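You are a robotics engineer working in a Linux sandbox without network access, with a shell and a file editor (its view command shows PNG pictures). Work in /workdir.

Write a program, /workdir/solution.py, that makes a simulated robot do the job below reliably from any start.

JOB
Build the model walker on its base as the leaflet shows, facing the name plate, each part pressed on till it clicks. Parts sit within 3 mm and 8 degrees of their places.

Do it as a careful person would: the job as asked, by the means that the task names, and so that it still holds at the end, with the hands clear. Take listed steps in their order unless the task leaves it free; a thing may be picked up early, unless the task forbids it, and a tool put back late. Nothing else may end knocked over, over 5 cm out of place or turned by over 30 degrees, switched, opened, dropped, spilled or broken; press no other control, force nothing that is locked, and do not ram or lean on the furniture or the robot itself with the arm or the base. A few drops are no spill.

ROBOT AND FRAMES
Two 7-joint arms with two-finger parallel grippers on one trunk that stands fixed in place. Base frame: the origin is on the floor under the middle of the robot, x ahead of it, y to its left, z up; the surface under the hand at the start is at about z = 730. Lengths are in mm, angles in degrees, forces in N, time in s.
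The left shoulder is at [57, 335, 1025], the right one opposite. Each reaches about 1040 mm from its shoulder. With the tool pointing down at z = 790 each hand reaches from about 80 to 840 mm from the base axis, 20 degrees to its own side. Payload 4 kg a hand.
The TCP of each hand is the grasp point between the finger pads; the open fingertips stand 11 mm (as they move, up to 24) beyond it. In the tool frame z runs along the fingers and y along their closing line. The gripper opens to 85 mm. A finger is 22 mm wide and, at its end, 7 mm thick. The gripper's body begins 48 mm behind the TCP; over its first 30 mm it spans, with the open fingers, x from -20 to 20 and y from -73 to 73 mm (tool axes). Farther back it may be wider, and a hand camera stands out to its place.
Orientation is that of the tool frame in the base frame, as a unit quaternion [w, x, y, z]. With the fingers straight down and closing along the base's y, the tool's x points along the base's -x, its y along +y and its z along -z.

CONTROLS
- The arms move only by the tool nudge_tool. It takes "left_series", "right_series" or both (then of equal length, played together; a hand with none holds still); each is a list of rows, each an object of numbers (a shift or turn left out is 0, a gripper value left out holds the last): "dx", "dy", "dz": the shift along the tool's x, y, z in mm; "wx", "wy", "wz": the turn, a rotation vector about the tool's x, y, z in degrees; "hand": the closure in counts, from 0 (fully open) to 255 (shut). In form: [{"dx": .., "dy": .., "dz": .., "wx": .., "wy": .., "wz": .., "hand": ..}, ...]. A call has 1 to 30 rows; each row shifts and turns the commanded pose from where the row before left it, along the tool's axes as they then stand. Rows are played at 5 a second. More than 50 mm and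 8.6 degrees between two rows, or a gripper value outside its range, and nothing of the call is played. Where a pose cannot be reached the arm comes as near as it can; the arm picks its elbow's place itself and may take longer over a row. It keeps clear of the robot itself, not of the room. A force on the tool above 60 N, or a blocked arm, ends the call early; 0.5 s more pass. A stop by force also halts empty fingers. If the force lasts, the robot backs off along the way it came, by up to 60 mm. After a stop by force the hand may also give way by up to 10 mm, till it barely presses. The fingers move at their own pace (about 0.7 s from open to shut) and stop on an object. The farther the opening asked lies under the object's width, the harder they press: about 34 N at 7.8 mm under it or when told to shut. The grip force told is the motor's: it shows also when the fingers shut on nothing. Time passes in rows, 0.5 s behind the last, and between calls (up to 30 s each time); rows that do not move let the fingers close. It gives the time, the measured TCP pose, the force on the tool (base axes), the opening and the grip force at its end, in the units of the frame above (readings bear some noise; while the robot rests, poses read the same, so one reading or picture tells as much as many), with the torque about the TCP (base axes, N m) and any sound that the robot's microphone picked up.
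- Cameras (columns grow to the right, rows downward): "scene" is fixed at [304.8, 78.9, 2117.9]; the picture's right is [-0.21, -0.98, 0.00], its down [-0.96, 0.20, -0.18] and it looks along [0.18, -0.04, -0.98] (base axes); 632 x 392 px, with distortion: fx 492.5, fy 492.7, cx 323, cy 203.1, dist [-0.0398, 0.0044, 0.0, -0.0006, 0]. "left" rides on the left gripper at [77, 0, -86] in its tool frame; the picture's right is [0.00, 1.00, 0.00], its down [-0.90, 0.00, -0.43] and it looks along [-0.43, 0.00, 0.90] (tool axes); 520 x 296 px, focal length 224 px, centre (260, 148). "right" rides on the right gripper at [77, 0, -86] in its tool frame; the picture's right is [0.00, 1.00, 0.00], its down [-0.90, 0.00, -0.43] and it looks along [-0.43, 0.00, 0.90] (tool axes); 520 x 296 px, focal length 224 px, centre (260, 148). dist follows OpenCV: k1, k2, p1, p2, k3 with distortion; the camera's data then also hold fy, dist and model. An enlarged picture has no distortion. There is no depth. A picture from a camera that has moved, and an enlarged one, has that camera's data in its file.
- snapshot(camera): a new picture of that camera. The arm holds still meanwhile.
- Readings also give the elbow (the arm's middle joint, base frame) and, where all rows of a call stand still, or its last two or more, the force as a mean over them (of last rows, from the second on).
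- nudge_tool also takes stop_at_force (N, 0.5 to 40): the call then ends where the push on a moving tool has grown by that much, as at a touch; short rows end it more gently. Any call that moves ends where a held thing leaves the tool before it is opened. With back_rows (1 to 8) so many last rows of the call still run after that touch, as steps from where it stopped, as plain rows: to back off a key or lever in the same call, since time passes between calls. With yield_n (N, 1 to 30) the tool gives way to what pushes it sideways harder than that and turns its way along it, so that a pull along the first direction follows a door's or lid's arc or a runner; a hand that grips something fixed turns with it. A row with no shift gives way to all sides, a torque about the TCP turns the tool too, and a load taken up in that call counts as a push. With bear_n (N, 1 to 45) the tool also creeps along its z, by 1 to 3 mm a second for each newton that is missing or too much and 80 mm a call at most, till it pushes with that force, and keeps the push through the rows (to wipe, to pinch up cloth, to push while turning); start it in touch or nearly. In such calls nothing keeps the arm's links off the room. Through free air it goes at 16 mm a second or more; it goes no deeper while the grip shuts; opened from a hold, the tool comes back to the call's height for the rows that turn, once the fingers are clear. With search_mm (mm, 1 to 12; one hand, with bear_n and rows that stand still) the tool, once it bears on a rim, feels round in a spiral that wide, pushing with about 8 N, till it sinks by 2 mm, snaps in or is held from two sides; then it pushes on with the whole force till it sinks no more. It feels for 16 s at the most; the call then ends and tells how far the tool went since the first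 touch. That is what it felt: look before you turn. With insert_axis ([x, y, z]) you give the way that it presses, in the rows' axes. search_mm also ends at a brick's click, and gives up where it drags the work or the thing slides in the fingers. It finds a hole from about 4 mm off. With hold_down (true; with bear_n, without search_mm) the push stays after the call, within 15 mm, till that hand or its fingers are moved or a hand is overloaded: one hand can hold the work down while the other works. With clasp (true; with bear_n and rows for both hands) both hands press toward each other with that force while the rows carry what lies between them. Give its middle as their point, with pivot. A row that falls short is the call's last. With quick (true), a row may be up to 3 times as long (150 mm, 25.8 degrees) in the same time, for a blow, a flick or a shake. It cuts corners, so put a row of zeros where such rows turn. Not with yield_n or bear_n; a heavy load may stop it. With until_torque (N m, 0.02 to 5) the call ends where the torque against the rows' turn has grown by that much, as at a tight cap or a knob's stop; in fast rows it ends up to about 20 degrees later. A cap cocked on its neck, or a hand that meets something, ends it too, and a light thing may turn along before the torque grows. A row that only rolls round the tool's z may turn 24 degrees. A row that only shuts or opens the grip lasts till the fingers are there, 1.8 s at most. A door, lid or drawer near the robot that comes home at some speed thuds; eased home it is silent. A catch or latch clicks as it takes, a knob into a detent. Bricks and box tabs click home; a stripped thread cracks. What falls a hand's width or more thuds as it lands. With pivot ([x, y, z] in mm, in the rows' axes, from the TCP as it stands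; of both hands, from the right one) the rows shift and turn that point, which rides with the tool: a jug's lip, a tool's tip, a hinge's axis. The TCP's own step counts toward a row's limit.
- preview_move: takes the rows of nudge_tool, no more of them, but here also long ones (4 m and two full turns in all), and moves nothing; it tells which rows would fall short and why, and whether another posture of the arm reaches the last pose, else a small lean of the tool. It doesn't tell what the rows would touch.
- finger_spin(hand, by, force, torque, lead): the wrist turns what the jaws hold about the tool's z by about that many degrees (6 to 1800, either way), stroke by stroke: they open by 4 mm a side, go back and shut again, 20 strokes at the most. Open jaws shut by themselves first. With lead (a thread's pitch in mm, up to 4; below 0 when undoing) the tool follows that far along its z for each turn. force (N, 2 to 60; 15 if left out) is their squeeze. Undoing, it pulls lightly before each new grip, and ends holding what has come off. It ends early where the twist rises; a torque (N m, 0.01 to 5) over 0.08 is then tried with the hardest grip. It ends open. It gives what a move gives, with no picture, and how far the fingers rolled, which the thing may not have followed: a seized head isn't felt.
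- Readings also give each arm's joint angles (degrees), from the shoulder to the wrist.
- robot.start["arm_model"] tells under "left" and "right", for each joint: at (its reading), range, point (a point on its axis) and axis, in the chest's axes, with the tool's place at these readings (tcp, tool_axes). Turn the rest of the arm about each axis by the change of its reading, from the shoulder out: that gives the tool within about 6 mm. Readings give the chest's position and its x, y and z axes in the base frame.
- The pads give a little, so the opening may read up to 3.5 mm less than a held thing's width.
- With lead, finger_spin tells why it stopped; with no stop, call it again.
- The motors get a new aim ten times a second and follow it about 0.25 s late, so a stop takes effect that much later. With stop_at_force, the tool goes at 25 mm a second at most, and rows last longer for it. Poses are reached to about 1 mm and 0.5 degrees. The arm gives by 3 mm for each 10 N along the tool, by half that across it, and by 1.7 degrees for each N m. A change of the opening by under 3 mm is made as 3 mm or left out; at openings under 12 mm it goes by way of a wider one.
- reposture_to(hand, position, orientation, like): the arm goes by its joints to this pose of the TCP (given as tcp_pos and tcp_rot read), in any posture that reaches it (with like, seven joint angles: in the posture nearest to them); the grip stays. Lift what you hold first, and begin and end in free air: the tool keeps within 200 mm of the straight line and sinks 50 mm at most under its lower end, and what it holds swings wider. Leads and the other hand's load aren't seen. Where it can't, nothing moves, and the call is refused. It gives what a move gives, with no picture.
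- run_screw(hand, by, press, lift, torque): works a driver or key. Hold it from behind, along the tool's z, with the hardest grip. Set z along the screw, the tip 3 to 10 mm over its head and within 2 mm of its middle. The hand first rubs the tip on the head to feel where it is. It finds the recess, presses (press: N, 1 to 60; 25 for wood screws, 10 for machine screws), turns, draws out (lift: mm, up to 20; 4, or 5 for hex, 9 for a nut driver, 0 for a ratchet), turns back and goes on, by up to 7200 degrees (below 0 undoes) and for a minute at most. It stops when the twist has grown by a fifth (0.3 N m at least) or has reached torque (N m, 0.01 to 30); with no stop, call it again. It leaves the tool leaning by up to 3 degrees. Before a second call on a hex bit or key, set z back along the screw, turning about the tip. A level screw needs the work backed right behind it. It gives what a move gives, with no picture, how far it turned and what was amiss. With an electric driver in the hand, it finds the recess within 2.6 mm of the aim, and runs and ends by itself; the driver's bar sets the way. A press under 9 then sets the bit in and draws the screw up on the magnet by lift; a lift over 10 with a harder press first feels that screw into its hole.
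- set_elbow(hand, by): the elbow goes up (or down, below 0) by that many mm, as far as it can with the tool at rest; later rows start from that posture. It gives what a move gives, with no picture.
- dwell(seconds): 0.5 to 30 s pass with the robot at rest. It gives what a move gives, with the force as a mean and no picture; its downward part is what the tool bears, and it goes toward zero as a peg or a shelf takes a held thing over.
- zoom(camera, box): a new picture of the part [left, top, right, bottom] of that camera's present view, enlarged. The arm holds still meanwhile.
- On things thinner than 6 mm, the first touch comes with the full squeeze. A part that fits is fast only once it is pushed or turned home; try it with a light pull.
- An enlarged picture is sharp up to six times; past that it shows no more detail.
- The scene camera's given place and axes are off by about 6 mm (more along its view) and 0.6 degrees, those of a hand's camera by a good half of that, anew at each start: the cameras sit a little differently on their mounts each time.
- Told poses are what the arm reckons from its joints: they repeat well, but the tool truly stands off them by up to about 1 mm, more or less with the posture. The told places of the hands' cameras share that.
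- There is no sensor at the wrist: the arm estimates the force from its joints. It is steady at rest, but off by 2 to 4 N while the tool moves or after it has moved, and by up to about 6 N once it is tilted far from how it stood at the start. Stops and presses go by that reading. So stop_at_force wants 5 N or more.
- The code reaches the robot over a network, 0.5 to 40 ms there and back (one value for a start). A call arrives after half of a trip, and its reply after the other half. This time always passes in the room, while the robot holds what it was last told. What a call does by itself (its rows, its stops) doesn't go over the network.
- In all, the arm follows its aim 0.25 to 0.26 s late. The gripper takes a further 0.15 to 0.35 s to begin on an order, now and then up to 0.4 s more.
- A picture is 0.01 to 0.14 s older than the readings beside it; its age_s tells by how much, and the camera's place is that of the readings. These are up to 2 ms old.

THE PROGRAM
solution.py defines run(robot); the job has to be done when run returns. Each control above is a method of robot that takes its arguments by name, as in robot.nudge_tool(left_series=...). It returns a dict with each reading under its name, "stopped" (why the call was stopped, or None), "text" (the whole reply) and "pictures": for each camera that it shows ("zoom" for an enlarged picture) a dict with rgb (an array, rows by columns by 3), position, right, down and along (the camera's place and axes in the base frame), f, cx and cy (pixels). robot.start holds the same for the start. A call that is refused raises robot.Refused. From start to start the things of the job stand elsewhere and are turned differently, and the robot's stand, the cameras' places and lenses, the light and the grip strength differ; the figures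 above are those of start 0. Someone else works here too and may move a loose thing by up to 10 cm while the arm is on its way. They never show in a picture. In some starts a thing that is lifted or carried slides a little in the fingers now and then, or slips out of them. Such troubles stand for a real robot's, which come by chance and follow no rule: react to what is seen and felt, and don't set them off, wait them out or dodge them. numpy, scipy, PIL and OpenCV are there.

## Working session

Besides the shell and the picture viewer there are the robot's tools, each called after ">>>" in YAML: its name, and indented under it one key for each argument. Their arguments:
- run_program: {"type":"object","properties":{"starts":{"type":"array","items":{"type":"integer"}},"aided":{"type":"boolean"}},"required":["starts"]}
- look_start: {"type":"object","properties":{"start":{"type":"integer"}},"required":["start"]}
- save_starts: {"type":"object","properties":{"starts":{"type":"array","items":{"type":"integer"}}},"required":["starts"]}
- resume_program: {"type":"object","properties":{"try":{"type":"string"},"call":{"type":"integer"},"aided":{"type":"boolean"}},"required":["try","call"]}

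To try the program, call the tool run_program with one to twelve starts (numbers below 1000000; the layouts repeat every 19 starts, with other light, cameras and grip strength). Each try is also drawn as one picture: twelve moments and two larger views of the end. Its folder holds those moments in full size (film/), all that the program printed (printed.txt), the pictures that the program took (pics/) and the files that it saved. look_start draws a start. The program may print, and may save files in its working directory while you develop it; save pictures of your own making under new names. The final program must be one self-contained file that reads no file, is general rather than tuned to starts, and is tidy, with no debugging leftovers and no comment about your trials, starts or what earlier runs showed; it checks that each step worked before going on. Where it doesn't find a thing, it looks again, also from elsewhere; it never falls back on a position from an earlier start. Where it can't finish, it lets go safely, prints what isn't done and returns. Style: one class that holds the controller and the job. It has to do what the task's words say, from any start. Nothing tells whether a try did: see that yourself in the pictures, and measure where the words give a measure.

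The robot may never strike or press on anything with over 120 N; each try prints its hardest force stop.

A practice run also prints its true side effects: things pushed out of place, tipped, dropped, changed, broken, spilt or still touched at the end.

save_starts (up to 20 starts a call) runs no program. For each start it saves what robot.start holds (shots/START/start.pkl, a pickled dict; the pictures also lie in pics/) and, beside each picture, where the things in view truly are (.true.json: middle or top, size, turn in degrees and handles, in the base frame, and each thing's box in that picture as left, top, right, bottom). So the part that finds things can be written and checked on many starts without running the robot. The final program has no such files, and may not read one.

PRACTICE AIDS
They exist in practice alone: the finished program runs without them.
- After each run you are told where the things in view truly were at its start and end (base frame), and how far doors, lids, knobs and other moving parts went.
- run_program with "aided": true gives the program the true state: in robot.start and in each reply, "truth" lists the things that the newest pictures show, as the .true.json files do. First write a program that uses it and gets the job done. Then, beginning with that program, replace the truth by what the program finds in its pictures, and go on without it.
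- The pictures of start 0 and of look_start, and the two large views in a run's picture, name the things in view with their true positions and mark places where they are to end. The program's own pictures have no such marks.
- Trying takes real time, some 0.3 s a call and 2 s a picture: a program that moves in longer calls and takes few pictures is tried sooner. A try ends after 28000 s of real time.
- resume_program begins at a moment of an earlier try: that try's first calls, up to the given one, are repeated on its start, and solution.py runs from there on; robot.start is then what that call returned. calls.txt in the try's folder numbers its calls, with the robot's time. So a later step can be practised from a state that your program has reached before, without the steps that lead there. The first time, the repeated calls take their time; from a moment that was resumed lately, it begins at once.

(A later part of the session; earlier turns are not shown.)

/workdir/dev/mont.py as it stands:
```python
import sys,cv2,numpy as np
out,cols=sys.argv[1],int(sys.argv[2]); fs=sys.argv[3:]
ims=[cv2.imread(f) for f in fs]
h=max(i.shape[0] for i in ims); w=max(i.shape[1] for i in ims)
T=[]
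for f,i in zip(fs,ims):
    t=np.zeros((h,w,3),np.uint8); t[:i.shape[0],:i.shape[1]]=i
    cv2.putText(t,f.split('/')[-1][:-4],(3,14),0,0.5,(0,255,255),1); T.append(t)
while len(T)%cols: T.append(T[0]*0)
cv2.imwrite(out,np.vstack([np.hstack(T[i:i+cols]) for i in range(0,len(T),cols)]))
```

>>> run_program:
  starts: [3]
  aided: true

```text
start 3: the program ran to its end; ended at 876 s after 517 calls; force stops 0; side effects: none; picture: runs/005_start3/film.png
truly, at the start (base frame, mm): model base middle [606.0, 84.0, 741.0], turned 73.0 degrees; bent model leg middle [653.0, -193.0, 740.0], turned 75.0 degrees; straight model leg middle [749.0, 110.0, 740.0], turned -125.0 degrees; model hip block middle [406.0, -38.0, 742.0], turned 148.0 degrees; model torso middle [518.0, -72.0, 755.0], turned -15.0 degrees; claw arm middle [623.0, -82.0, 745.0], turned 168.0 degrees; lamp arm middle [727.0, -25.0, 742.0], turned -95.0 degrees; model head middle [433.0, -191.0, 740.0], turned 35.0 degrees; black piano key middle [478.0, -346.0, 744.0], turned -93.0 degrees; blue patch lead middle [454.0, 286.0, 733.0]; blue plug middle [546.0, 265.0, 736.0], turned -90.0 degrees; blue plug middle [546.0, 307.0, 736.0], turned -90.0 degrees; black piano key middle [638.0, -331.0, 744.0], turned -93.0 degrees; yellow plug middle [546.0, 357.0, 736.0], turned -90.0 degrees; a piano key middle [459.0, -398.0, 738.0], turned -92.0 degrees; black piano key middle [628.0, -373.0, 744.0], turned -86.0 degrees
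truly, at the end (base frame, mm): model base middle [606.0, 84.0, 741.0], turned 73.0 degrees; bent model leg middle [653.0, -193.0, 740.0], turned 75.0 degrees; straight model leg middle [749.0, 110.0, 740.0], turned -125.0 degrees; model hip block middle [406.0, -38.0, 742.0], turned 148.0 degrees; model torso middle [518.0, -72.0, 755.0], turned -15.0 degrees; claw arm middle [623.0, -82.0, 745.0], turned 168.0 degrees; lamp arm middle [727.0, -25.0, 742.0], turned -95.0 degrees; model head middle [433.0, -191.0, 740.0], turned 35.0 degrees; black piano key middle [478.0, -346.0, 744.0], turned -93.0 degrees; a piano key middle [459.0, -398.0, 738.0], turned -92.0 degrees; d piano key middle [459.0, -450.0, 738.0], turned -89.0 degrees; black piano key middle [638.0, -331.0, 744.0], turned -93.0 degrees; black piano key middle [628.0, -373.0, 744.0], turned -86.0 degrees; high c piano key middle [459.0, -502.0, 738.0], turned -87.0 degrees; white patch lead middle [454.0, 471.0, 733.0]; black piano key middle [638.0, -419.0, 744.0], turned -88.0 degrees
3, 103.1, 0.8] [2.3, -2.2, 0.2]
go right [ 475.4 -148.6  903.1] err [-0.2  0.2  0.4] 0.16 [21.1, 60.5, -24.7, 52.5, 25.2, 112.7, 3.3] [-0.1, -1.9, -1.4]
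rep right 796.7 [0.1 0.4 0. ] [ 0. -0.  0.  0. -0. -0.  0.] None
go right [ 433.  -144.6  828.3] err [-0.2 -0.2  0.2] 0.1 [37.2, 52.7, -16.1, 85.5, 37.8, 83.0, 20.3] [1.5, -0.6, -2.8]
go right [ 432.8 -131.6  903.7] err [-0.3  0.  -0.1] 0.16 [37.7, 46.6, -17.2, 81.1, 35.6, 91.8, 25.0] [0.3, -0.8, -2.5]
rep right 803.2 [0.5 0.2 0.5] [ 2. -1.  2. -0. -1. -1.  1.] None
go right [ 400.2 -158.2  828.3] err [-1.   0.4 -0.9] 0.34 [29.8, 47.8, -41.8, 119.8, 72.7, 75.7, 12.7] [-0.1, -0.6, -1.6]
go right [ 389.8 -148.4  902.7] err [ 0.2 -0.2 -0.2] 0.23 [27.2, 38.2, -48.0, 116.7, 63.8, 80.7, 22.9] [-1.0, 1.1, -3.4]
rep right 813.5 [ 0.   0.  -0.2] [ 0. -0.  0. -0. -0. -0.  0.] None
go right [ 436.8 -189.6  839.6] err [-0.4  0.1  0.5] 0.29 [-21.7, 39.7, -61.0, 122.8, 63.9, 40.4, 118.8] [-0.3, 0.4, 0.5]
go right [ 432.6 -191.1  919.8] err [-0.   0.5 -0.1] 0.2 [-31.5, 33.4, -74.5, 117.2, 48.7, 50.2, 131.9] [-1.0, 0.2, 0.1]
rep right 830.3 [-0.3 -0.3 -0.1] [ 2. -3.  5.  0. -4. -2.  4.] None
go right [ 431.6 -187.2  839.6] err [-0.   0.6 -0.1] 0.39 [-23.6, 42.7, -54.0, 110.7, 30.6, 45.0, -114.6] [-0.5, 0.8, 0.4]
go right [ 433.3 -190.7  919.2] err [0.2 0.6 0.1] 0.16 [-29.3, 36.1, -61.9, 104.8, 23.2, 56.9, -110.0] [-1.1, 0.9, 0.0]
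rep right 839.3 [-0.2  0.3  0.2] [ 0. -0.  0.  0.  0. -0. -0.] None
go right [ 429.2 -192.4  839.6] err [-0.5  0.7 -0.4] 0.49 [-11.8, 48.0, -53.6, 99.7, 37.1, 66.5, -35.4] [1.5, 0.4, 2.1]
go right [ 432.7 -190.7  919. ] err [ 0.5 -0.5  0.1] 0.16 [-14.2, 41.8, -58.5, 93.5, 31.3, 77.0, -31.2] [1.0, 0.3, -0.5]
rep right 847.7 [ 0.2  0.3 -0.4] [ 0.  0.  0. -0.  0.  0. -0.] None
go right [ 434.4 -194.8  839.6] err [-1.   0.3  0.5] 0.26 [-8.3, 44.9, -58.3, 110.7, 56.2, 63.5, 31.5] [0.3, 1.9, 1.1]
go right [ 432.8 -190.9  919.3] err [-0.6  0.   1.1] 0.0 [-12.8, 38.2, -66.2, 105.0, 47.6, 72.5, 39.3] [0.7, -1.2, -2.0]
rep right 857.4 [ 0.3  0.  -0.2] [ 0. -0.  0.  0.  0. -0. -0.] None
go right [ 481.8 -191.   827. ] err [-1.   0.6  0.3] 0.59 [-11.6, 53.9, -49.9, 87.4, 32.8, 70.8, 135.7] [0.7, 0.5, 1.4]
go right [ 486.2 -191.   906.7] err [0.4 0.6 0.2] 0.16 [-12.5, 48.1, -53.1, 81.5, 28.4, 80.7, 138.3] [0.3, -1.5, 0.9]
rep right 873.2 [ 0.2  0.4 -0.4] [ 2. -2.  4.  0. -3. -3.  3.] None
go right [ 384.2 -191.   827. ] err [ 0.1 -0.2  0.1] 0.37 [-7.8, 31.7, -49.9, 133.6, 73.5, 33.7, -101.7] [0.0, -0.3, 0.3]
```

```bash
cd /workdir; R=runs/005_start3; grep -v '^go\|^rep' $R/printed.txt | cut -c1-250| head; ls $R/*.pkl | wc -l; for k in base bent straight hip torso claw lamp head; do python3 dev/mont.py /tmp/m_$k.png 3 $R/${k}_??.png; done
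```

```text
solution.py:78: RuntimeWarning: invalid value encountered in arccos
  q1=np.arctan2(E[:,1],E[:,0]); q2=np.arccos(E[:,2]/L1); R2=rz(q1)@ry(q2)
86
```

View /tmp/m_bent.png

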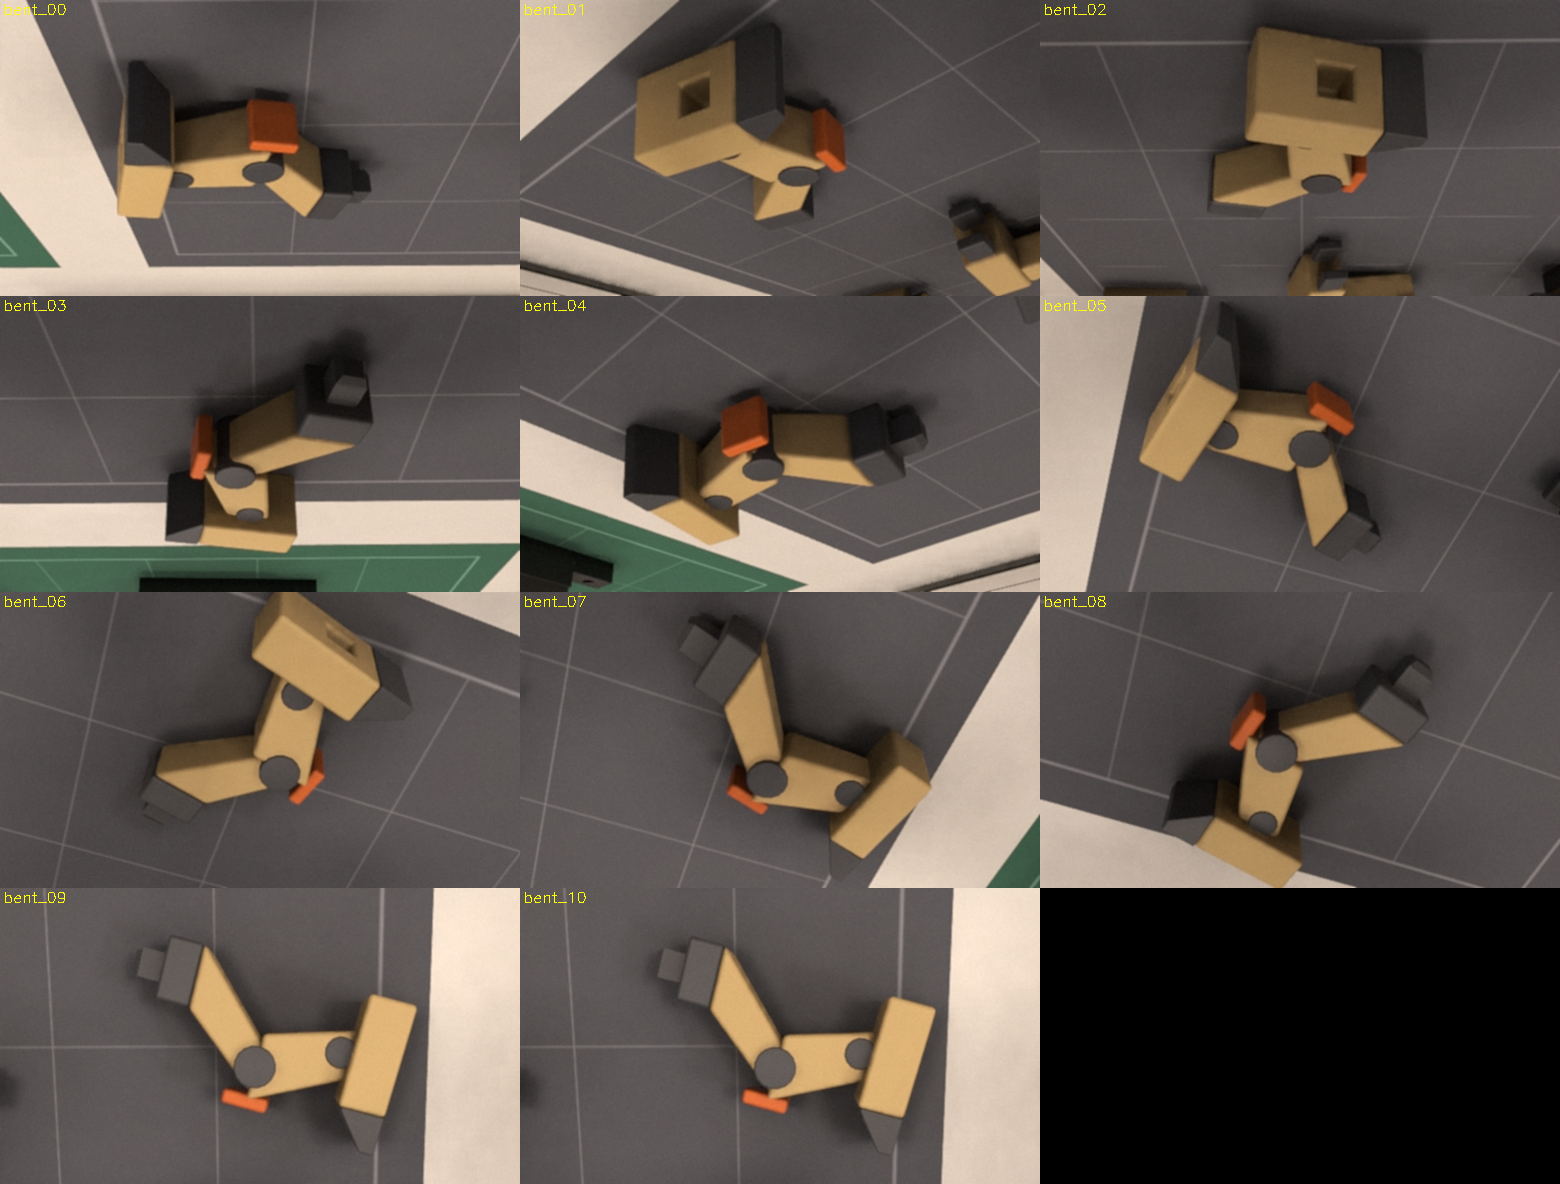

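View /tmp/m_torso.png

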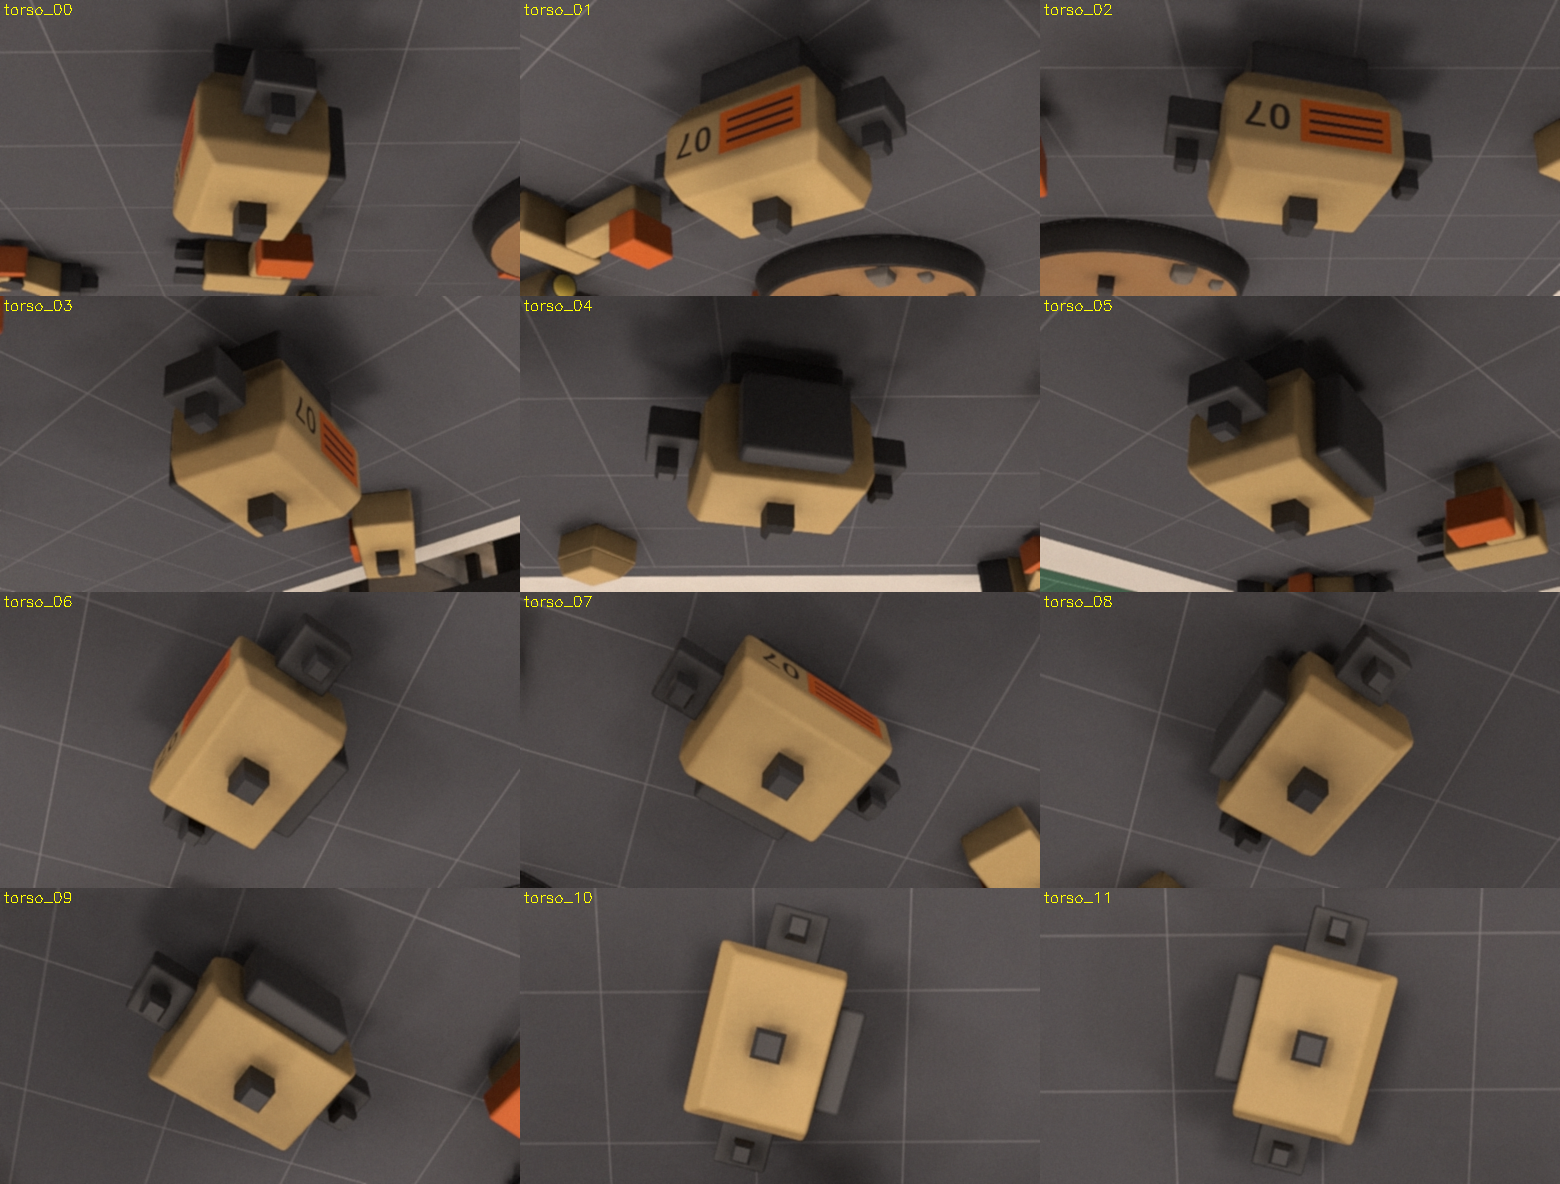

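```bash
cd /workdir; cat > dev/vis0.py <<'E'
import numpy as np, cv2, pickle, glob
from types import SimpleNamespace as NS
from scipy.spatial.transform import Rotation as Rot
np.set_printoptions(precision=2,suppress=True,linewidth=160)
def unit(v): return v/(np.linalg.norm(v,axis=-1,keepdims=True)+1e-12)
def frame(p=(0,0,0),R=np.eye(3)):
    T=np.eye(4); T[:3,:3]=R; T[:3,3]=p; return T
def turn(ax,a): return frame(R=Rot.from_euler(ax,a,degrees=True).as_matrix())
def twist(x): return frame(x[:3],Rot.from_rotvec(x[3:],degrees=True).as_matrix())
inv=np.linalg.inv
def apply(T,P): return P@T[:3,:3].T+T[:3,3]
BACK,TAN,ORANGE,DARK,TEAL,SOIL,YELLOW,BLACK,STONE,HOLE=range(10)
COL=np.array([[82,82,82],[190,158,100],[190,85,36],[55,55,55],[25,110,135],[172,128,80],[160,135,30],[25,25,25],[115,112,105],[70,55,30]],float)
def solid(col,rings,r=0.):
    V=np.array(rings,float); m,k,_=V.shape; V=V.reshape(-1,3)
    F=[[a*k+i,a*k+(i+1)%k,(a+1)*k+(i+1)%k,(a+1)*k+i] for a in range(m-1) for i in range(k)]+[list(range(k)),list(range((m-1)*k,m*k))]
    N=np.array([unit(np.cross(V[f[len(f)//2]]-V[f[0]],V[f[-(len(f)//4)]]-V[f[len(f)//4]])) for f in F]); C=np.array([V[f].mean(0) for f in F])
    N*=np.sign(((C-V.mean(0))*N).sum(1))[:,None]
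    E={}
    for n,f in enumerate(F):
        for a,b in zip(f,f[1:]+f[:1]): E.setdefault((min(a,b),max(a,b)),[]).append(n)
    return NS(col=col,V=V,F=F,N=N,D=(N*C).sum(1),E=np.array([list(e)+f for e,f in E.items()]),r=r)
def loft(col,*levels,r=0.):
    return solid(col,[[[x+a*w/2,y+b*d/2,z] for a,b in((-1,-1),(1,-1),(1,1),(-1,1))] for z,x,y,w,d in levels],r)
def box(col,x0,x1,y0,y1,z0,z1,r=0.):
    return loft(col,*[(z,(x0+x1)/2,(y0+y1)/2,x1-x0,y1-y0) for z in(z0,z1)],r=r)
def drum(col,axis,u,v,*levels,n=16):
    a=np.arange(n)*2*np.pi/n
    return solid(col,[np.roll(np.c_[u+r*np.cos(a),v+r*np.sin(a),np.full(n,h)],axis+1,1) for h,r in levels])
def shape(solids,counts=None,gap=1.5):
    P=[];Dr=[];N1=[];N2=[];r=[];S=[];cn=[]
    for si,s in enumerate(solids):
        A,Bv=s.V[s.E[:,0]],s.V[s.E[:,1]]
        c=np.maximum(1,((np.linalg.norm(Bv-A,axis=1)-2*s.r)/gap).astype(int)) if counts is None else counts[si]; cn.append(c)
        e=np.repeat(np.arange(len(c)),c); t=np.concatenate([(np.arange(k)+1)/(k+1) for k in c])
        P.append(A[e]+(Bv-A)[e]*t[:,None]);Dr.append(unit(Bv-A)[e]);N1.append(s.N[s.E[e,2]]);N2.append(s.N[s.E[e,3]]);r.append(np.full(len(e),s.r));S.append(np.full(len(e),si))
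    P,Dr,N1,N2,r,S=map(np.concatenate,(P,Dr,N1,N2,r,S))
    cs=(N1*N2).sum(1)
    return NS(solids=solids,core=P-(r/(1+cs))[:,None]*(N1+N2),dir=Dr,N1=N1,N2=N2,r=r,own=S,sharp=cs<0.9,counts=cn,V=np.vstack([s.V for s in solids]))
def cast(solids,o,d,shrink=0.):
    "depth and colour of first hit"
    depth=np.full(len(d),np.inf); col=np.zeros(len(d),int)
    for s in solids:
        den=d@s.N.T; num=s.D-shrink-s.N@o
        with np.errstate(divide='ignore',invalid='ignore'): t=num/den
        t0=np.where(den<0,t,-np.inf).max(1); t1=np.where(den>0,t,np.inf).min(1)
        hit=(t0<t1)&(t0>0)&(t0<depth); depth[hit]=t0[hit]; col[hit]=s.col
    return depth,col
def project(K,P): return P[:,:2]/P[:,2:]*K[0]+K[1:]
def edgepts(sh,o,idx=slice(None)):
    core,dr,N1,N2,r=sh.core[idx],sh.dir[idx],sh.N1[idx],sh.N2[idx],sh.r[idx]
    v=core-o; f1=(v*N1).sum(1)<0; f2=(v*N2).sum(1)<0
    m=unit(np.cross(v,dr)); m*=np.sign((m*(N1+N2)).sum(1))[:,None]
    sil=f1^f2
    return core+r[:,None]*np.where(sil[:,None],m,unit(N1+N2)),m,sil,f1&f2
OPP=np.array([[.35/3]*3,[.7,0,-.7],[.4,-.8,.4]])
def prep(rgb):
    x=rgb.astype(np.float32); ch=x/(x.sum(2,keepdims=True)+1); l=x.mean(2)
    m=(ch.max(2)-ch.min(2)<0.09)&(l>45)&(l<130)
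    g=np.median(x[m],0) if m.sum()>500 else np.ones(3)
    return cv2.GaussianBlur((x*(g.mean()/g))@OPP.T,(0,0),0.8).astype(np.float32)
def match(sh,M,K,img,reach,others=()):
    "M: part->camera"
    o=inv(M)[:3,3]; P,m,sil,cr=edgepts(sh,o)
    idx=np.nonzero(sil|(cr&sh.sharp))[0]; P,m=P[idx],m[idx]
    Pc=apply(M,P); uv=project(K,Pc); n=unit(project(K,apply(M,P+.1*m))-uv)
    t=unit(project(K,apply(M,P+.1*sh.dir[idx]))-uv); n=unit(n-t*(n*t).sum(1)[:,None])
    H,W=img.shape[:2]
    dist=np.linalg.norm(P-o,axis=1); d=(P-o)/dist[:,None]
    ok=(uv[:,0]>4)&(uv[:,0]<W-5)&(uv[:,1]>4)&(uv[:,1]<H-5)&(cast(sh.solids,o,d,0.3)[0]>dist-0.5)
    idx,P,m,uv,n,t,dist=[a[ok] for a in(idx,P,m,uv,n,t,dist)]
    ca,cb=[cast(sh.solids,o,unit(P+s*m-o))[1] for s in(-.8,.8)]
    u=(COL[cb]-COL[ca])@OPP.T; chroma=np.linalg.norm(u[:,1:],axis=1)>15; u=unit(u)
    px=K[0]/dist.mean(); R=int(max(3,reach*px)); s=np.arange(-R-1,R+2)
    prof=0
    for a in(-1.5,0,1.5):
        g=(uv+a*t)[:,None]+n[:,None]*s[None,:,None]
        prof=prof+cv2.remap(img,g[...,0].astype(np.float32),g[...,1].astype(np.float32),cv2.INTER_LINEAR,borderMode=cv2.BORDER_REPLICATE)/3
    G=(prof[:,2:]-prof[:,:-2])/2
    resp=np.where(chroma[:,None],np.einsum('nsc,nc->ns',G,u),np.abs(G[...,0])*2)
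    peak=(resp[:,1:-1]>=resp[:,2:])&(resp[:,1:-1]>resp[:,:-2])
    sc=np.where(peak,resp[:,1:-1],0)*np.exp(-.5*(s[2:-2]/R*1.3)**2); k=sc.argmax(1)+1; i=np.arange(len(k))
    a,b,c=resp[i,k-1],resp[i,k],resp[i,k+1]; off=s[1:-1][k]+np.clip(.5*(a-c)/(a-2*b+c-1e-9),-.5,.5)
    w=np.where(chroma,np.clip((b-1)/4,0,1),np.clip((b-.6)/2.5,0,1)*np.where(ca==cb,.35,.6))*(sc.max(1)>0)
    keep=w>0
    return NS(idx=idx[keep],uv=(uv+n*off[:,None])[keep],n=n[keep],w=w[keep],all=uv,px=px,chroma=chroma[keep])
def resid(sh,M,K,mt):
    P=edgepts(sh,inv(M)[:3,3],mt.idx)[0]
    return ((project(K,apply(M,P))-mt.uv)*mt.n).sum(1)/mt.px
E
cat > dev/cad.py <<'E'
from vis0 import *
def peg(x,y,z,w,h,wt,hc): return loft(DARK,(z,x,y,w,w),(z+h-hc,x,y,w,w),(z+h,x,y,wt,wt))
def hole(x,y,z,w): return box(HOLE,x-w/2,x+w/2,y-w/2,y+w/2,z-.02,z+.7)
def leg(p):
    S=[box(TAN,-p.fw/2,p.fw/2,p.f0,p.f1,0,p.fh,p.r),
       solid(DARK,[[[a*p.fw/2,p.f0,z] for a,z in((-1,0),(1,0),(1,p.fh),(-1,p.fh))],[[a*p.tw/2,p.ty,z] for a,z in((-1,0),(1,0),(1,p.th),(-1,p.th))]]),
       loft(TAN,(p.fh,0,p.s0y,p.s0w,p.s0d),(p.kz,p.s1x,p.s1y,p.s1w,p.s1d),r=p.r2),
       loft(TAN,(p.kz,p.s1x,p.s1y,p.t0w,p.t0d),(p.bz,p.bx,p.by,p.t1w,p.t1d),r=p.r2),
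       box(DARK,p.bx-p.bw/2,p.bx+p.bw/2,p.by-p.bd/2,p.by+p.bd/2,p.bz,p.top,p.r),
       peg(p.bx,p.by,p.top,p.pw,p.ph,p.pt,p.pc),
       drum(DARK,0,p.ay,p.az,(-p.aw/2,p.ar),(p.aw/2,p.ar)),
       drum(DARK,0,p.s1y,p.kz2,(p.s1x-p.kw/2,p.kr),(p.s1x+p.kw/2,p.kr)),
       hole(0,0,0,p.hw)]
    if hasattr(p,'o0'): S.append(box(ORANGE,p.ox-p.ow/2,p.ox+p.ow/2,p.o0,p.o1,p.oz0,p.oz1,p.r))
    return S
LEG=dict(fw=24,f0=-12,f1=20,fh=13,r=1,r2=.8,tw=22,ty=-22,th=4,s0y=4,s0w=13,s0d=13,kz=38,s1x=0,s1y=-4,s1w=16,s1d=18,t0w=13,t0d=12,bz=62,bx=2,by=-12,t1w=16,t1d=17,bw=17,bd=18,top=72,pw=8,ph=7,pt=6,pc=1.5,ay=4,az=16,aw=16,ar=4.5,kz2=38,kw=19,kr=6,hw=11)
BENT=dict(LEG,s1y=-6,by=15,s1x=1,o0=-18,o1=-14,ox=1,ow=14,oz0=33,oz1=45)
def arm(p,s,claw):
    # origin: mouth of the socket; s: side of the walker
    S=[box(ORANGE,-p.w0/2,p.w0/2,-p.d0/2,p.d0/2,0,p.h0,p.r),
       loft(TAN,(p.uz0,s*p.ux0,p.uy0,p.uw0,p.ud0),(p.uz1,s*p.ux1,0,p.uw1,p.ud1),r=p.r),
       box(TAN,s*p.fx-p.fw/2,s*p.fx+p.fw/2,p.f0,p.f1,p.fz0,p.fz1,p.r),hole(0,0,0,p.hw)]
    S+=[drum(DARK,0,0,p.d1z,(s*(p.d1x-2),p.d1r),(s*p.d1x,p.d1r)),drum(DARK,0,p.d2y,p.d2z,(s*(p.d2x-2),p.d1r),(s*p.d2x,p.d1r))]
    if claw: S+=[box(DARK,s*p.fx+a*p.cx-p.cw/2,s*p.fx+a*p.cx+p.cw/2,p.c0,p.f0,p.cz0,p.cz1,.5) for a in(-1,1)]
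    else: S+=[drum(DARK,1,p.lz,s*p.fx,(p.l0,p.lr1),(p.f0,p.lr0)),drum(YELLOW,1,p.lz,s*p.fx,(p.l1,p.lr2),(p.l0,p.lr2))]
    return S
ARM=dict(w0=16,d0=20,h0=13,r=1,uz0=-30,ux0=17,uy0=0,uw0=14,ud0=15,uz1=11,ux1=14,uw1=14,ud1=15,fx=17,fw=18,f0=-30,f1=10,fz0=-45,fz1=-30,hw=8,d1z=3,d1x=22,d1r=5.5,d2y=0,d2z=-37.5,d2x=26.3)
MOD=dict(
 bent=(leg,BENT),straight=(leg,LEG),
 claw=(lambda p:arm(p,-1,1),dict(ARM,cx=5,cw=5,c0=-44,cz0=-42,cz1=-33)),
 lamp=(lambda p:arm(p,1,0),dict(ARM,lz=-37.5,l0=-39,l1=-40,lr0=5,lr1=7,lr2=5.5)),
 hip=(lambda p:[box(TAN,-p.w/2,p.w/2,-p.d/2,p.d/2,0,p.h,p.r),box(ORANGE,-p.ow/2,p.ow/2,p.o0,-p.d/2,p.oz0,p.oz1,p.r),peg(0,0,p.h,p.pw,p.ph,p.pt,p.pc)],
      dict(w=62,d=24,h=16,r=1,ow=18,o0=-16,oz0=2,oz1=14,pw=10,ph=9,pt=8,pc=1.5)),
 head=(lambda p:[box(TAN,-p.w/2,p.w/2,-p.d/2,p.d/2,0,p.h,p.r),loft(TAN,(p.h,0,0,p.w,p.d),(p.top,0,p.ty,p.tw,p.td),r=p.r),box(TEAL,-p.ow/2,p.ow/2,p.o0,-p.d/2,p.oz0,p.oz1,.7)],
      dict(w=26,d=26,h=13,r=1,top=21,ty=2,tw=20,td=18,ow=20,o0=-15,oz0=5,oz1=11)),
 torso=(lambda p:[box(DARK,-p.ww/2,p.ww/2,-p.wd/2,p.wd/2,0,p.z0,p.r),
      loft(TAN,(p.z0,0,p.y0,p.w0,p.d0),(p.z1,0,p.y1,p.w1,p.d1),(p.z2,0,p.y1,p.w1,p.d1),(p.z3,0,p.y3,p.w3,p.d3),r=p.r),
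      box(DARK,-p.bw/2,p.bw/2,p.y1+p.d1/2,p.b1,p.bz0,p.bz1,p.r),peg(0,0,p.z3,p.pw,p.ph,p.pt,p.pc),
      box(ORANGE,p.ox0,p.ox1,p.y1-p.d1/2-.05,p.y1-p.d1/2+1,p.oz0,p.oz1)]+
      [box(DARK,*sorted((a*(p.w1/2-1),a*p.lx)),-p.ld/2,p.ld/2,p.lz0,p.lz1,p.r) for a in(-1,1)]+[peg(a*p.sx,0,p.lz1,p.sw,p.sh,p.st,p.pc) for a in(-1,1)],
      dict(ww=34,wd=24,z0=12,r=1,y0=0,w0=42,d0=30,z1=20,y1=-1,w1=49,d1=36,z2=36,z3=43,y3=0,w3=44,d3=30,bw=30,b1=24,bz0=16,bz1=38,pw=8,ph=8,pt=6,pc=1.5,ox0=-21,ox1=3,oz0=22,oz1=34,lx=38,ld=16,lz0=18,lz1=27,sx=32,sw=6,sh=7,st=4.5)),
 base=(lambda p:[drum(BLACK,2,0,0,(0,p.r0),(p.h,p.r1),n=48),drum(SOIL,2,0,0,(p.h-1,p.r2),(p.h2,p.r2),n=48),box(ORANGE,-p.ow/2,p.ow/2,p.o0,p.o1,p.oz0,p.oz1,.5),
      peg(p.x1,p.y1,p.h2,p.pw,p.ph,p.pt,p.pc),peg(p.x2,p.y2,p.h2,p.pw,p.ph,p.pt,p.pc)],
      dict(r0=62,h=14,r1=58,r2=55,h2=14.5,ow=40,o0=-63,o1=-58,oz0=2,oz1=12,x1=-22,y1=-14,x2=22,y2=14,pw=8,ph=8,pt=6,pc=1.5)))
NAMES=dict(zip(['base','bent','straight','hip','torso','claw','lamp','head'],['model base','bent model leg','straight model leg','model hip block','model torso','claw arm','lamp arm','model head']))
def build(k,par,counts=None): return shape(MOD[k][0](NS(**par)),counts)
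def truthpose(t,sh):
    a=t['yaw']+(180 if t['tilt']>90 else 0); T=turn('z',a)@turn('y',-t['tilt'])
    T[:3,3]=np.array(t['centre'])-T[:3,:3]@((sh.V.min(0)+sh.V.max(0))/2); return T
def camof(pic):
    R=np.array([pic['right'],pic['down'],pic['along']]).T; u,_,vt=np.linalg.svd(R)
    return frame(pic['position'],u@vt),np.array([pic['f'],pic['cx']-.5,pic['cy']-.5])
E
cat > dev/fitcad.py <<'E'
import sys,json,os
from cad import *
RUN='../runs/005_start3'
ST='cadstate.pkl'
st=pickle.load(open(ST,'rb')) if os.path.exists(ST) else dict(par={},pose={},cam=np.zeros(7),dv={})
views={k:[pickle.load(open(f,'rb')) for f in sorted(glob.glob(f'{RUN}/{k}_??.pkl'))] for k in MOD}
truth={t['name']:t for t in json.load(open('../shots/3/pics/000_scene.true.json'))['things']}
for k in MOD:
    st['par'][k]={n:st['par'].get(k,{}).get(n,v) for n,v in MOD[k][1].items()}
    if k not in st['pose']: st['pose'][k]=truthpose(truth[NAMES[k]],build(k,st['par'][k]))
    st['dv'].setdefault(k,np.zeros((len(views[k]),6)))
    for v in views[k]: v['C'],v['K']=camof(v['pic']); v['img']=prep(v['pic']['rgb'])
def MK(k,i,cam,pose,dv):
    v=views[k][i]; K=v['K']*[1+cam[6]/100,1,1]
    return inv(v['C']@twist(cam[:6])@twist(dv))@pose,K
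def draw(k,out,sel=None):
    sh=build(k,st['par'][k]); T=[]
    for i,v in enumerate(views[k]):
        if sel and i not in sel: continue
        M,K=MK(k,i,st['cam'],st['pose'][k],st['dv'][k][i]); mt=match(sh,M,K,v['img'],1)
        im=cv2.resize(v['pic']['rgb'][:,100:420,::-1],None,fx=1.6,fy=1.6,interpolation=cv2.INTER_CUBIC)
        im=(255*(im/255.)**.7).astype(np.uint8)
        for p in mt.all: cv2.circle(im,tuple((((p-[100,0]+.5)*1.6-.5)*16).astype(int)),14,(0,255,0),-1,cv2.LINE_AA,4)
        T.append(im)
    return T
def save_tiles(T,out,c=3):
    while len(T)%c: T.append(T[0]*0)
    cv2.imwrite(out,np.vstack([np.hstack(T[i:i+c]) for i in range(0,len(T),c)]))
def step(keys,reach,shape_sd,cam_free=True,dvsd=(.5,.1)):
    off={};n=7
    for k in keys: off[k]=n; n+=6+len(st['par'][k])+6*len(views[k])
    H=np.zeros((n,n)); g=np.zeros(n); allr=[]
    for k in keys:
        par=st['par'][k]; sh=build(k,par); names=list(par)
        shs=[build(k,dict(par,**{m:par[m]+.01}),sh.counts) for m in names] if shape_sd else []
        o=off[k]; rk=[]
        for i,v in enumerate(views[k]):
            a=(st['cam'],st['pose'][k],st['dv'][k][i]); M,K=MK(k,i,*a); mt=match(sh,M,K,v['img'],reach)
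            r=resid(sh,M,K,mt); J=np.zeros((len(r),n)); e=np.eye(7)*.01
            for j in range(7): J[:,j]=(resid(sh,*MK(k,i,a[0]+e[j],a[1],a[2]),mt)-r)*100
            for j in range(6):
                J[:,o+j]=(resid(sh,*MK(k,i,a[0],a[1]@twist(e[j,:6]),a[2]),mt)-r)*100
                J[:,o+6+len(names)+6*i+j]=(resid(sh,*MK(k,i,a[0],a[1],a[2]+e[j,:6]),mt)-r)*100
            for j,s in enumerate(shs): J[:,o+6+j]=np.clip((resid(s,M,K,mt)-r)*100,-3,3)
            w=mt.w/(1+(r/(reach*.25))**2)/max(.3,reach*.4)**2; H+=J.T@(J*w[:,None]); g+=J.T@(w*r); rk.append(r[mt.chroma])
        for j,m in enumerate(names):
            sd=shape_sd or 1e-3; H[o+6+j,o+6+j]+=1/sd**2+1; g[o+6+j]+=(par[m]-MOD[k][1][m])/sd**2
        s=o+6+len(names); pr=np.tile([1/dvsd[0]**2]*3+[1/dvsd[1]**2]*3,len(views[k])); ii=np.arange(s,s+len(pr)); H[ii,ii]+=pr; g[ii]+=pr*st['dv'][k].ravel()
        allr.append(np.median(np.abs(np.concatenate(rk))))
    pr=np.array([1/9]*3+[4]*3+[1e6])*(1 if cam_free else 1e6); H[range(7),range(7)]+=pr; g[:7]+=pr*st['cam']*cam_free
    x=-np.linalg.solve(H+1e-6*np.eye(n),g); st['cam']=st['cam']+x[:7]
    for k in keys:
        o=off[k]; st['pose'][k]=st['pose'][k]@twist(x[o:o+6]); L=len(st['par'][k])
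        for j,m in enumerate(st['par'][k]): st['par'][k][m]+=x[o+6+j]*(shape_sd>0)
        st['dv'][k]+=x[o+6+L:o+6+L+6*len(views[k])].reshape(-1,6)
    print(reach,st['cam'],np.array(allr)); pickle.dump(st,open(ST,'wb'))
def show(keys):
    for k in keys:
        sh=build(k,st['par'][k]); print(k,'size',np.ptp(sh.V,axis=0),'centre',apply(st['pose'][k],(sh.V.min(0)+sh.V.max(0))/2),'low',apply(st['pose'][k],sh.V)[:,2].min().round(2),'up',st['pose'][k][2,:3],'dv',st['dv'][k].std(0))
        print('   ',' '.join(f'{m}={v:.2f}' for m,v in st['par'][k].items()))
if __name__=='__main__': exec(sys.argv[1])
E
cd dev; time python3 fitcad.py "
for r in (5,4,3,2,2): step(['base','hip','torso','head'],r,0)
for r in (2,2,1.5,1,1,.7): step(['base','hip','torso','head'],r,3)
for r in (4,3,3,2): step(['bent','straight','claw','lamp'],r,0,False)
for r in (3,3,2,2,1.5,1.5,1,1,.7): step(['bent','straight','claw','lamp'],r,3,False)
show(MOD)
save_tiles(sum([draw(k,0,[0,3,7]) for k in ['base','hip','torso','head']],[]),'/tmp/a.png')
save_tiles(sum([draw(k,0,[1,4,8]) for k in ['bent','straight','claw','lamp']],[]),'/tmp/b.png')
"
```

```text
5 [ 0.01  0.57 -1.26  0.61  0.01  0.28 -0.  ] [2.09 2.31 1.73 1.79]
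4 [ 0.23 -1.33 -2.01  0.2  -0.03  0.32 -0.  ] [0.99 0.62 0.97 0.42]
3 [ 0.41 -1.9  -2.22  0.07 -0.07  0.32  0.  ] [0.67 0.15 0.52 0.19]
2 [ 0.75 -2.12 -2.36  0.02 -0.17  0.35  0.  ] [0.56 0.1  0.41 0.15]
2 [ 1.05 -2.24 -2.42 -0.01 -0.27  0.4   0.  ] [0.54 0.08 0.4  0.13]
2 [ 1.12 -3.3  -2.46 -0.26 -0.28  0.35 -0.  ] [0.52 0.08 0.32 0.13]
2 [ 1.01 -3.55 -2.64 -0.32 -0.25  0.32 -0.  ] [0.18 0.05 0.15 0.09]
1.5 [ 0.94 -3.65 -2.61 -0.33 -0.22  0.32 -0.  ] [0.14 0.05 0.1  0.09]
1 [ 0.9  -3.62 -2.52 -0.32 -0.21  0.32 -0.  ] [0.11 0.05 0.08 0.08]
1 [ 0.85 -3.59 -2.49 -0.31 -0.2   0.32 -0.  ] [0.1  0.04 0.07 0.07]
0.7 [ 0.8  -3.49 -2.5  -0.28 -0.18  0.32 -0.  ] [0.1  0.04 0.07 0.06]
4 [ 0.8  -3.49 -2.5  -0.28 -0.18  0.32 -0.  ] [0.71 0.96 0.89 0.91]
3 [ 0.8  -3.49 -2.5  -0.28 -0.18  0.32 -0.  ] [0.56 0.59 0.65 0.69]
3 [ 0.8  -3.49 -2.5  -0.28 -0.18  0.32 -0.  ] [0.55 0.53 0.6  0.67]
2 [ 0.8  -3.49 -2.5  -0.28 -0.18  0.32 -0.  ] [0.52 0.51 0.52 0.49]
3 [ 0.8  -3.49 -2.5  -0.28 -0.18  0.32 -0.  ] [0.55 0.5  0.56 0.57]
3 [ 0.8  -3.49 -2.5  -0.28 -0.18  0.32 -0.  ] [0.18 0.17 0.19 0.25]
2 [ 0.8  -3.49 -2.5  -0.28 -0.18  0.32 -0.  ] [0.12 0.11 0.11 0.11]
2 [ 0.8  -3.49 -2.5  -0.28 -0.18  0.32 -0.  ] [0.11 0.09 0.1  0.09]
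1.5 [ 0.8  -3.49 -2.5  -0.28 -0.18  0.32 -0.  ] [0.1  0.09 0.1  0.08]
1.5 [ 0.8  -3.49 -2.5  -0.28 -0.18  0.32 -0.  ] [0.1  0.08 0.1  0.08]
1 [ 0.8  -3.49 -2.5  -0.28 -0.18  0.32 -0.  ] [0.09 0.08 0.09 0.08]
1 [ 0.8  -3.49 -2.5  -0.28 -0.18  0.32 -0.  ] [0.09 0.08 0.08 0.07]
0.7 [ 0.8  -3.49 -2.5  -0.28 -0.18  0.32 -0.  ] [0.08 0.07 0.08 0.07]
bent size [23.51 43.83 79.31] centre [ 653.3  -192.05  740.37] low 730.39 up [ 1.    0.   -0.06] dv [0.13 0.09 0.22 0.03 0.05 0.05]
    fw=23.30 f0=-11.91 f1=18.96 fh=12.47 r=0.02 r2=0.22 tw=23.51 ty=-22.90 th=3.59 s0y=2.35 s0w=13.05 s0d=13.83 kz=37.99 s1x=0.20 s1y=-7.98 s1w=15.76 s1d=19.13 t0w=12.82 t0d=14.10 bz=60.02 bx=0.01 by=12.15 t1w=16.11 t1d=17.58 bw=16.13 bd=17.13 top=69.81 pw=8.11 ph=9.48 pt=5.40 pc=1.82 ay=2.09 az=15.97 aw=15.20 ar=4.40 kz2=38.10 kw=17.10 kr=6.01 hw=9.09 o0=-19.86 o1=-16.14 ox=0.15 ow=13.48 oz0=32.28 oz1=44.78
straight size [23.49 41.77 79.23] centre [749.56 110.69 740.18] low 730.31 up [ 1.   -0.   -0.07] dv [0.1  0.09 0.24 0.02 0.04 0.07]
    fw=23.14 f0=-11.17 f1=19.80 fh=12.19 r=-0.06 r2=0.50 tw=23.49 ty=-21.97 th=4.16 s0y=3.14 s0w=13.13 s0d=13.82 kz=38.04 s1x=0.21 s1y=-3.94 s1w=16.09 s1d=18.99 t0w=12.72 t0d=14.20 bz=60.25 bx=0.20 by=-10.78 t1w=16.27 t1d=17.78 bw=16.19 bd=17.25 top=69.97 pw=8.12 ph=9.24 pt=5.56 pc=1.95 ay=2.92 az=15.91 aw=15.34 ar=4.39 kz2=38.10 kw=17.55 kr=5.97 hw=11.00
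claw size [33.28 55.07 58.21] centre [623.6  -81.2  745.14] low 729.55 up [ 0.99  0.01 -0.14] dv [0.08 0.15 0.14 0.02 0.03 0.02]
    w0=13.96 d0=21.85 h0=13.81 r=0.62 uz0=-27.96 ux0=14.09 uy0=-0.14 uw0=12.73 ud0=16.30 uz1=11.67 ux1=14.30 uw1=12.97 ud1=15.79 fx=16.99 fw=18.57 f0=-28.24 f1=12.82 fz0=-44.40 fz1=-28.46 hw=7.13 d1z=3.21 d1x=21.96 d1r=6.37 d2y=0.00 d2z=-37.50 d2x=26.30 cx=6.63 cw=4.11 c0=-42.25 cz0=-41.09 cz1=-31.50
lamp size [34.16 50.07 58.45] centre [727.22 -24.85 741.72] low 730.13 up [0.95 0.   0.31] dv [0.1  0.11 0.29 0.01 0.01 0.03]
    w0=14.08 d0=21.99 h0=14.05 r=1.04 uz0=-30.14 ux0=13.96 uy0=0.09 uw0=12.69 ud0=16.37 uz1=11.86 ux1=14.20 uw1=13.56 ud1=16.11 fx=17.08 fw=18.97 f0=-28.01 f1=12.98 fz0=-44.39 fz1=-28.26 hw=8.68 d1z=3.84 d1x=21.63 d1r=5.48 d2y=3.09 d2z=-36.40 d2x=27.11 lz=-36.35 l0=-37.08 l1=-37.09 lr0=6.13 lr1=6.43 lr2=6.41
hip size [62.27 27.74 24.65] centre [406.38 -37.05 742.84] low 730.51 up [-0.  0.  1.] dv [0.07 0.08 0.09 0.03 0.02 0.02]
    w=62.27 d=24.17 h=15.45 r=1.01 ow=19.82 o0=-15.66 oz0=0.65 oz1=14.67 pw=9.85 ph=9.19 pt=7.85 pc=1.99
head size [25.9  28.   19.71] centre [ 433.15 -190.6   740.83] low 730.9 up [-0.    0.01  1.  ] dv [0.13 0.11 0.36 0.02 0.01 0.01]
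    w=25.90 d=25.86 h=12.26 r=-0.05 top=19.71 ty=1.84 tw=20.34 td=18.52 ow=20.87 o0=-15.07 oz0=3.46 oz1=10.35
torso size [76.4  43.19 51.76] centre [518.12 -72.06 755.22] low 729.27 up [-0.  0.  1.] dv [0.1  0.13 0.22 0.03 0.02 0.02]
    ww=33.25 wd=25.82 z0=12.81 r=1.21 y0=-0.04 w0=38.89 d0=30.42 z1=21.21 y1=-1.64 w1=48.32 d1=35.36 z2=36.26 z3=42.55 y3=0.79 w3=42.81 d3=30.93 bw=30.07 b1=23.83 bz0=14.41 bz1=38.59 pw=7.85 ph=9.21 pt=5.76 pc=2.00 ox0=-20.06 ox1=4.80 oz0=22.04 oz1=35.14 lx=38.20 ld=16.07 lz0=18.57 lz1=28.55 sx=32.13 sw=6.01 sh=6.25 st=5.49
base size [124.85 125.23  22.41] centre [606.14  84.2  741.16] low 729.93 up [ 0. -0.  1.] dv [0.07 0.23 0.63 0.06 0.05 0.03]
    r0=62.43 h=13.17 r1=58.02 r2=56.01 h2=14.09 ow=40.57 o0=-62.80 o1=-57.79 oz0=1.69 oz1=12.06 x1=-21.09 y1=-12.03 x2=21.21 y2=12.20 pw=7.68 ph=8.31 pt=6.51 pc=1.30
real	0m22.798s
user	0m38.784s
sys	0m0.571s
```

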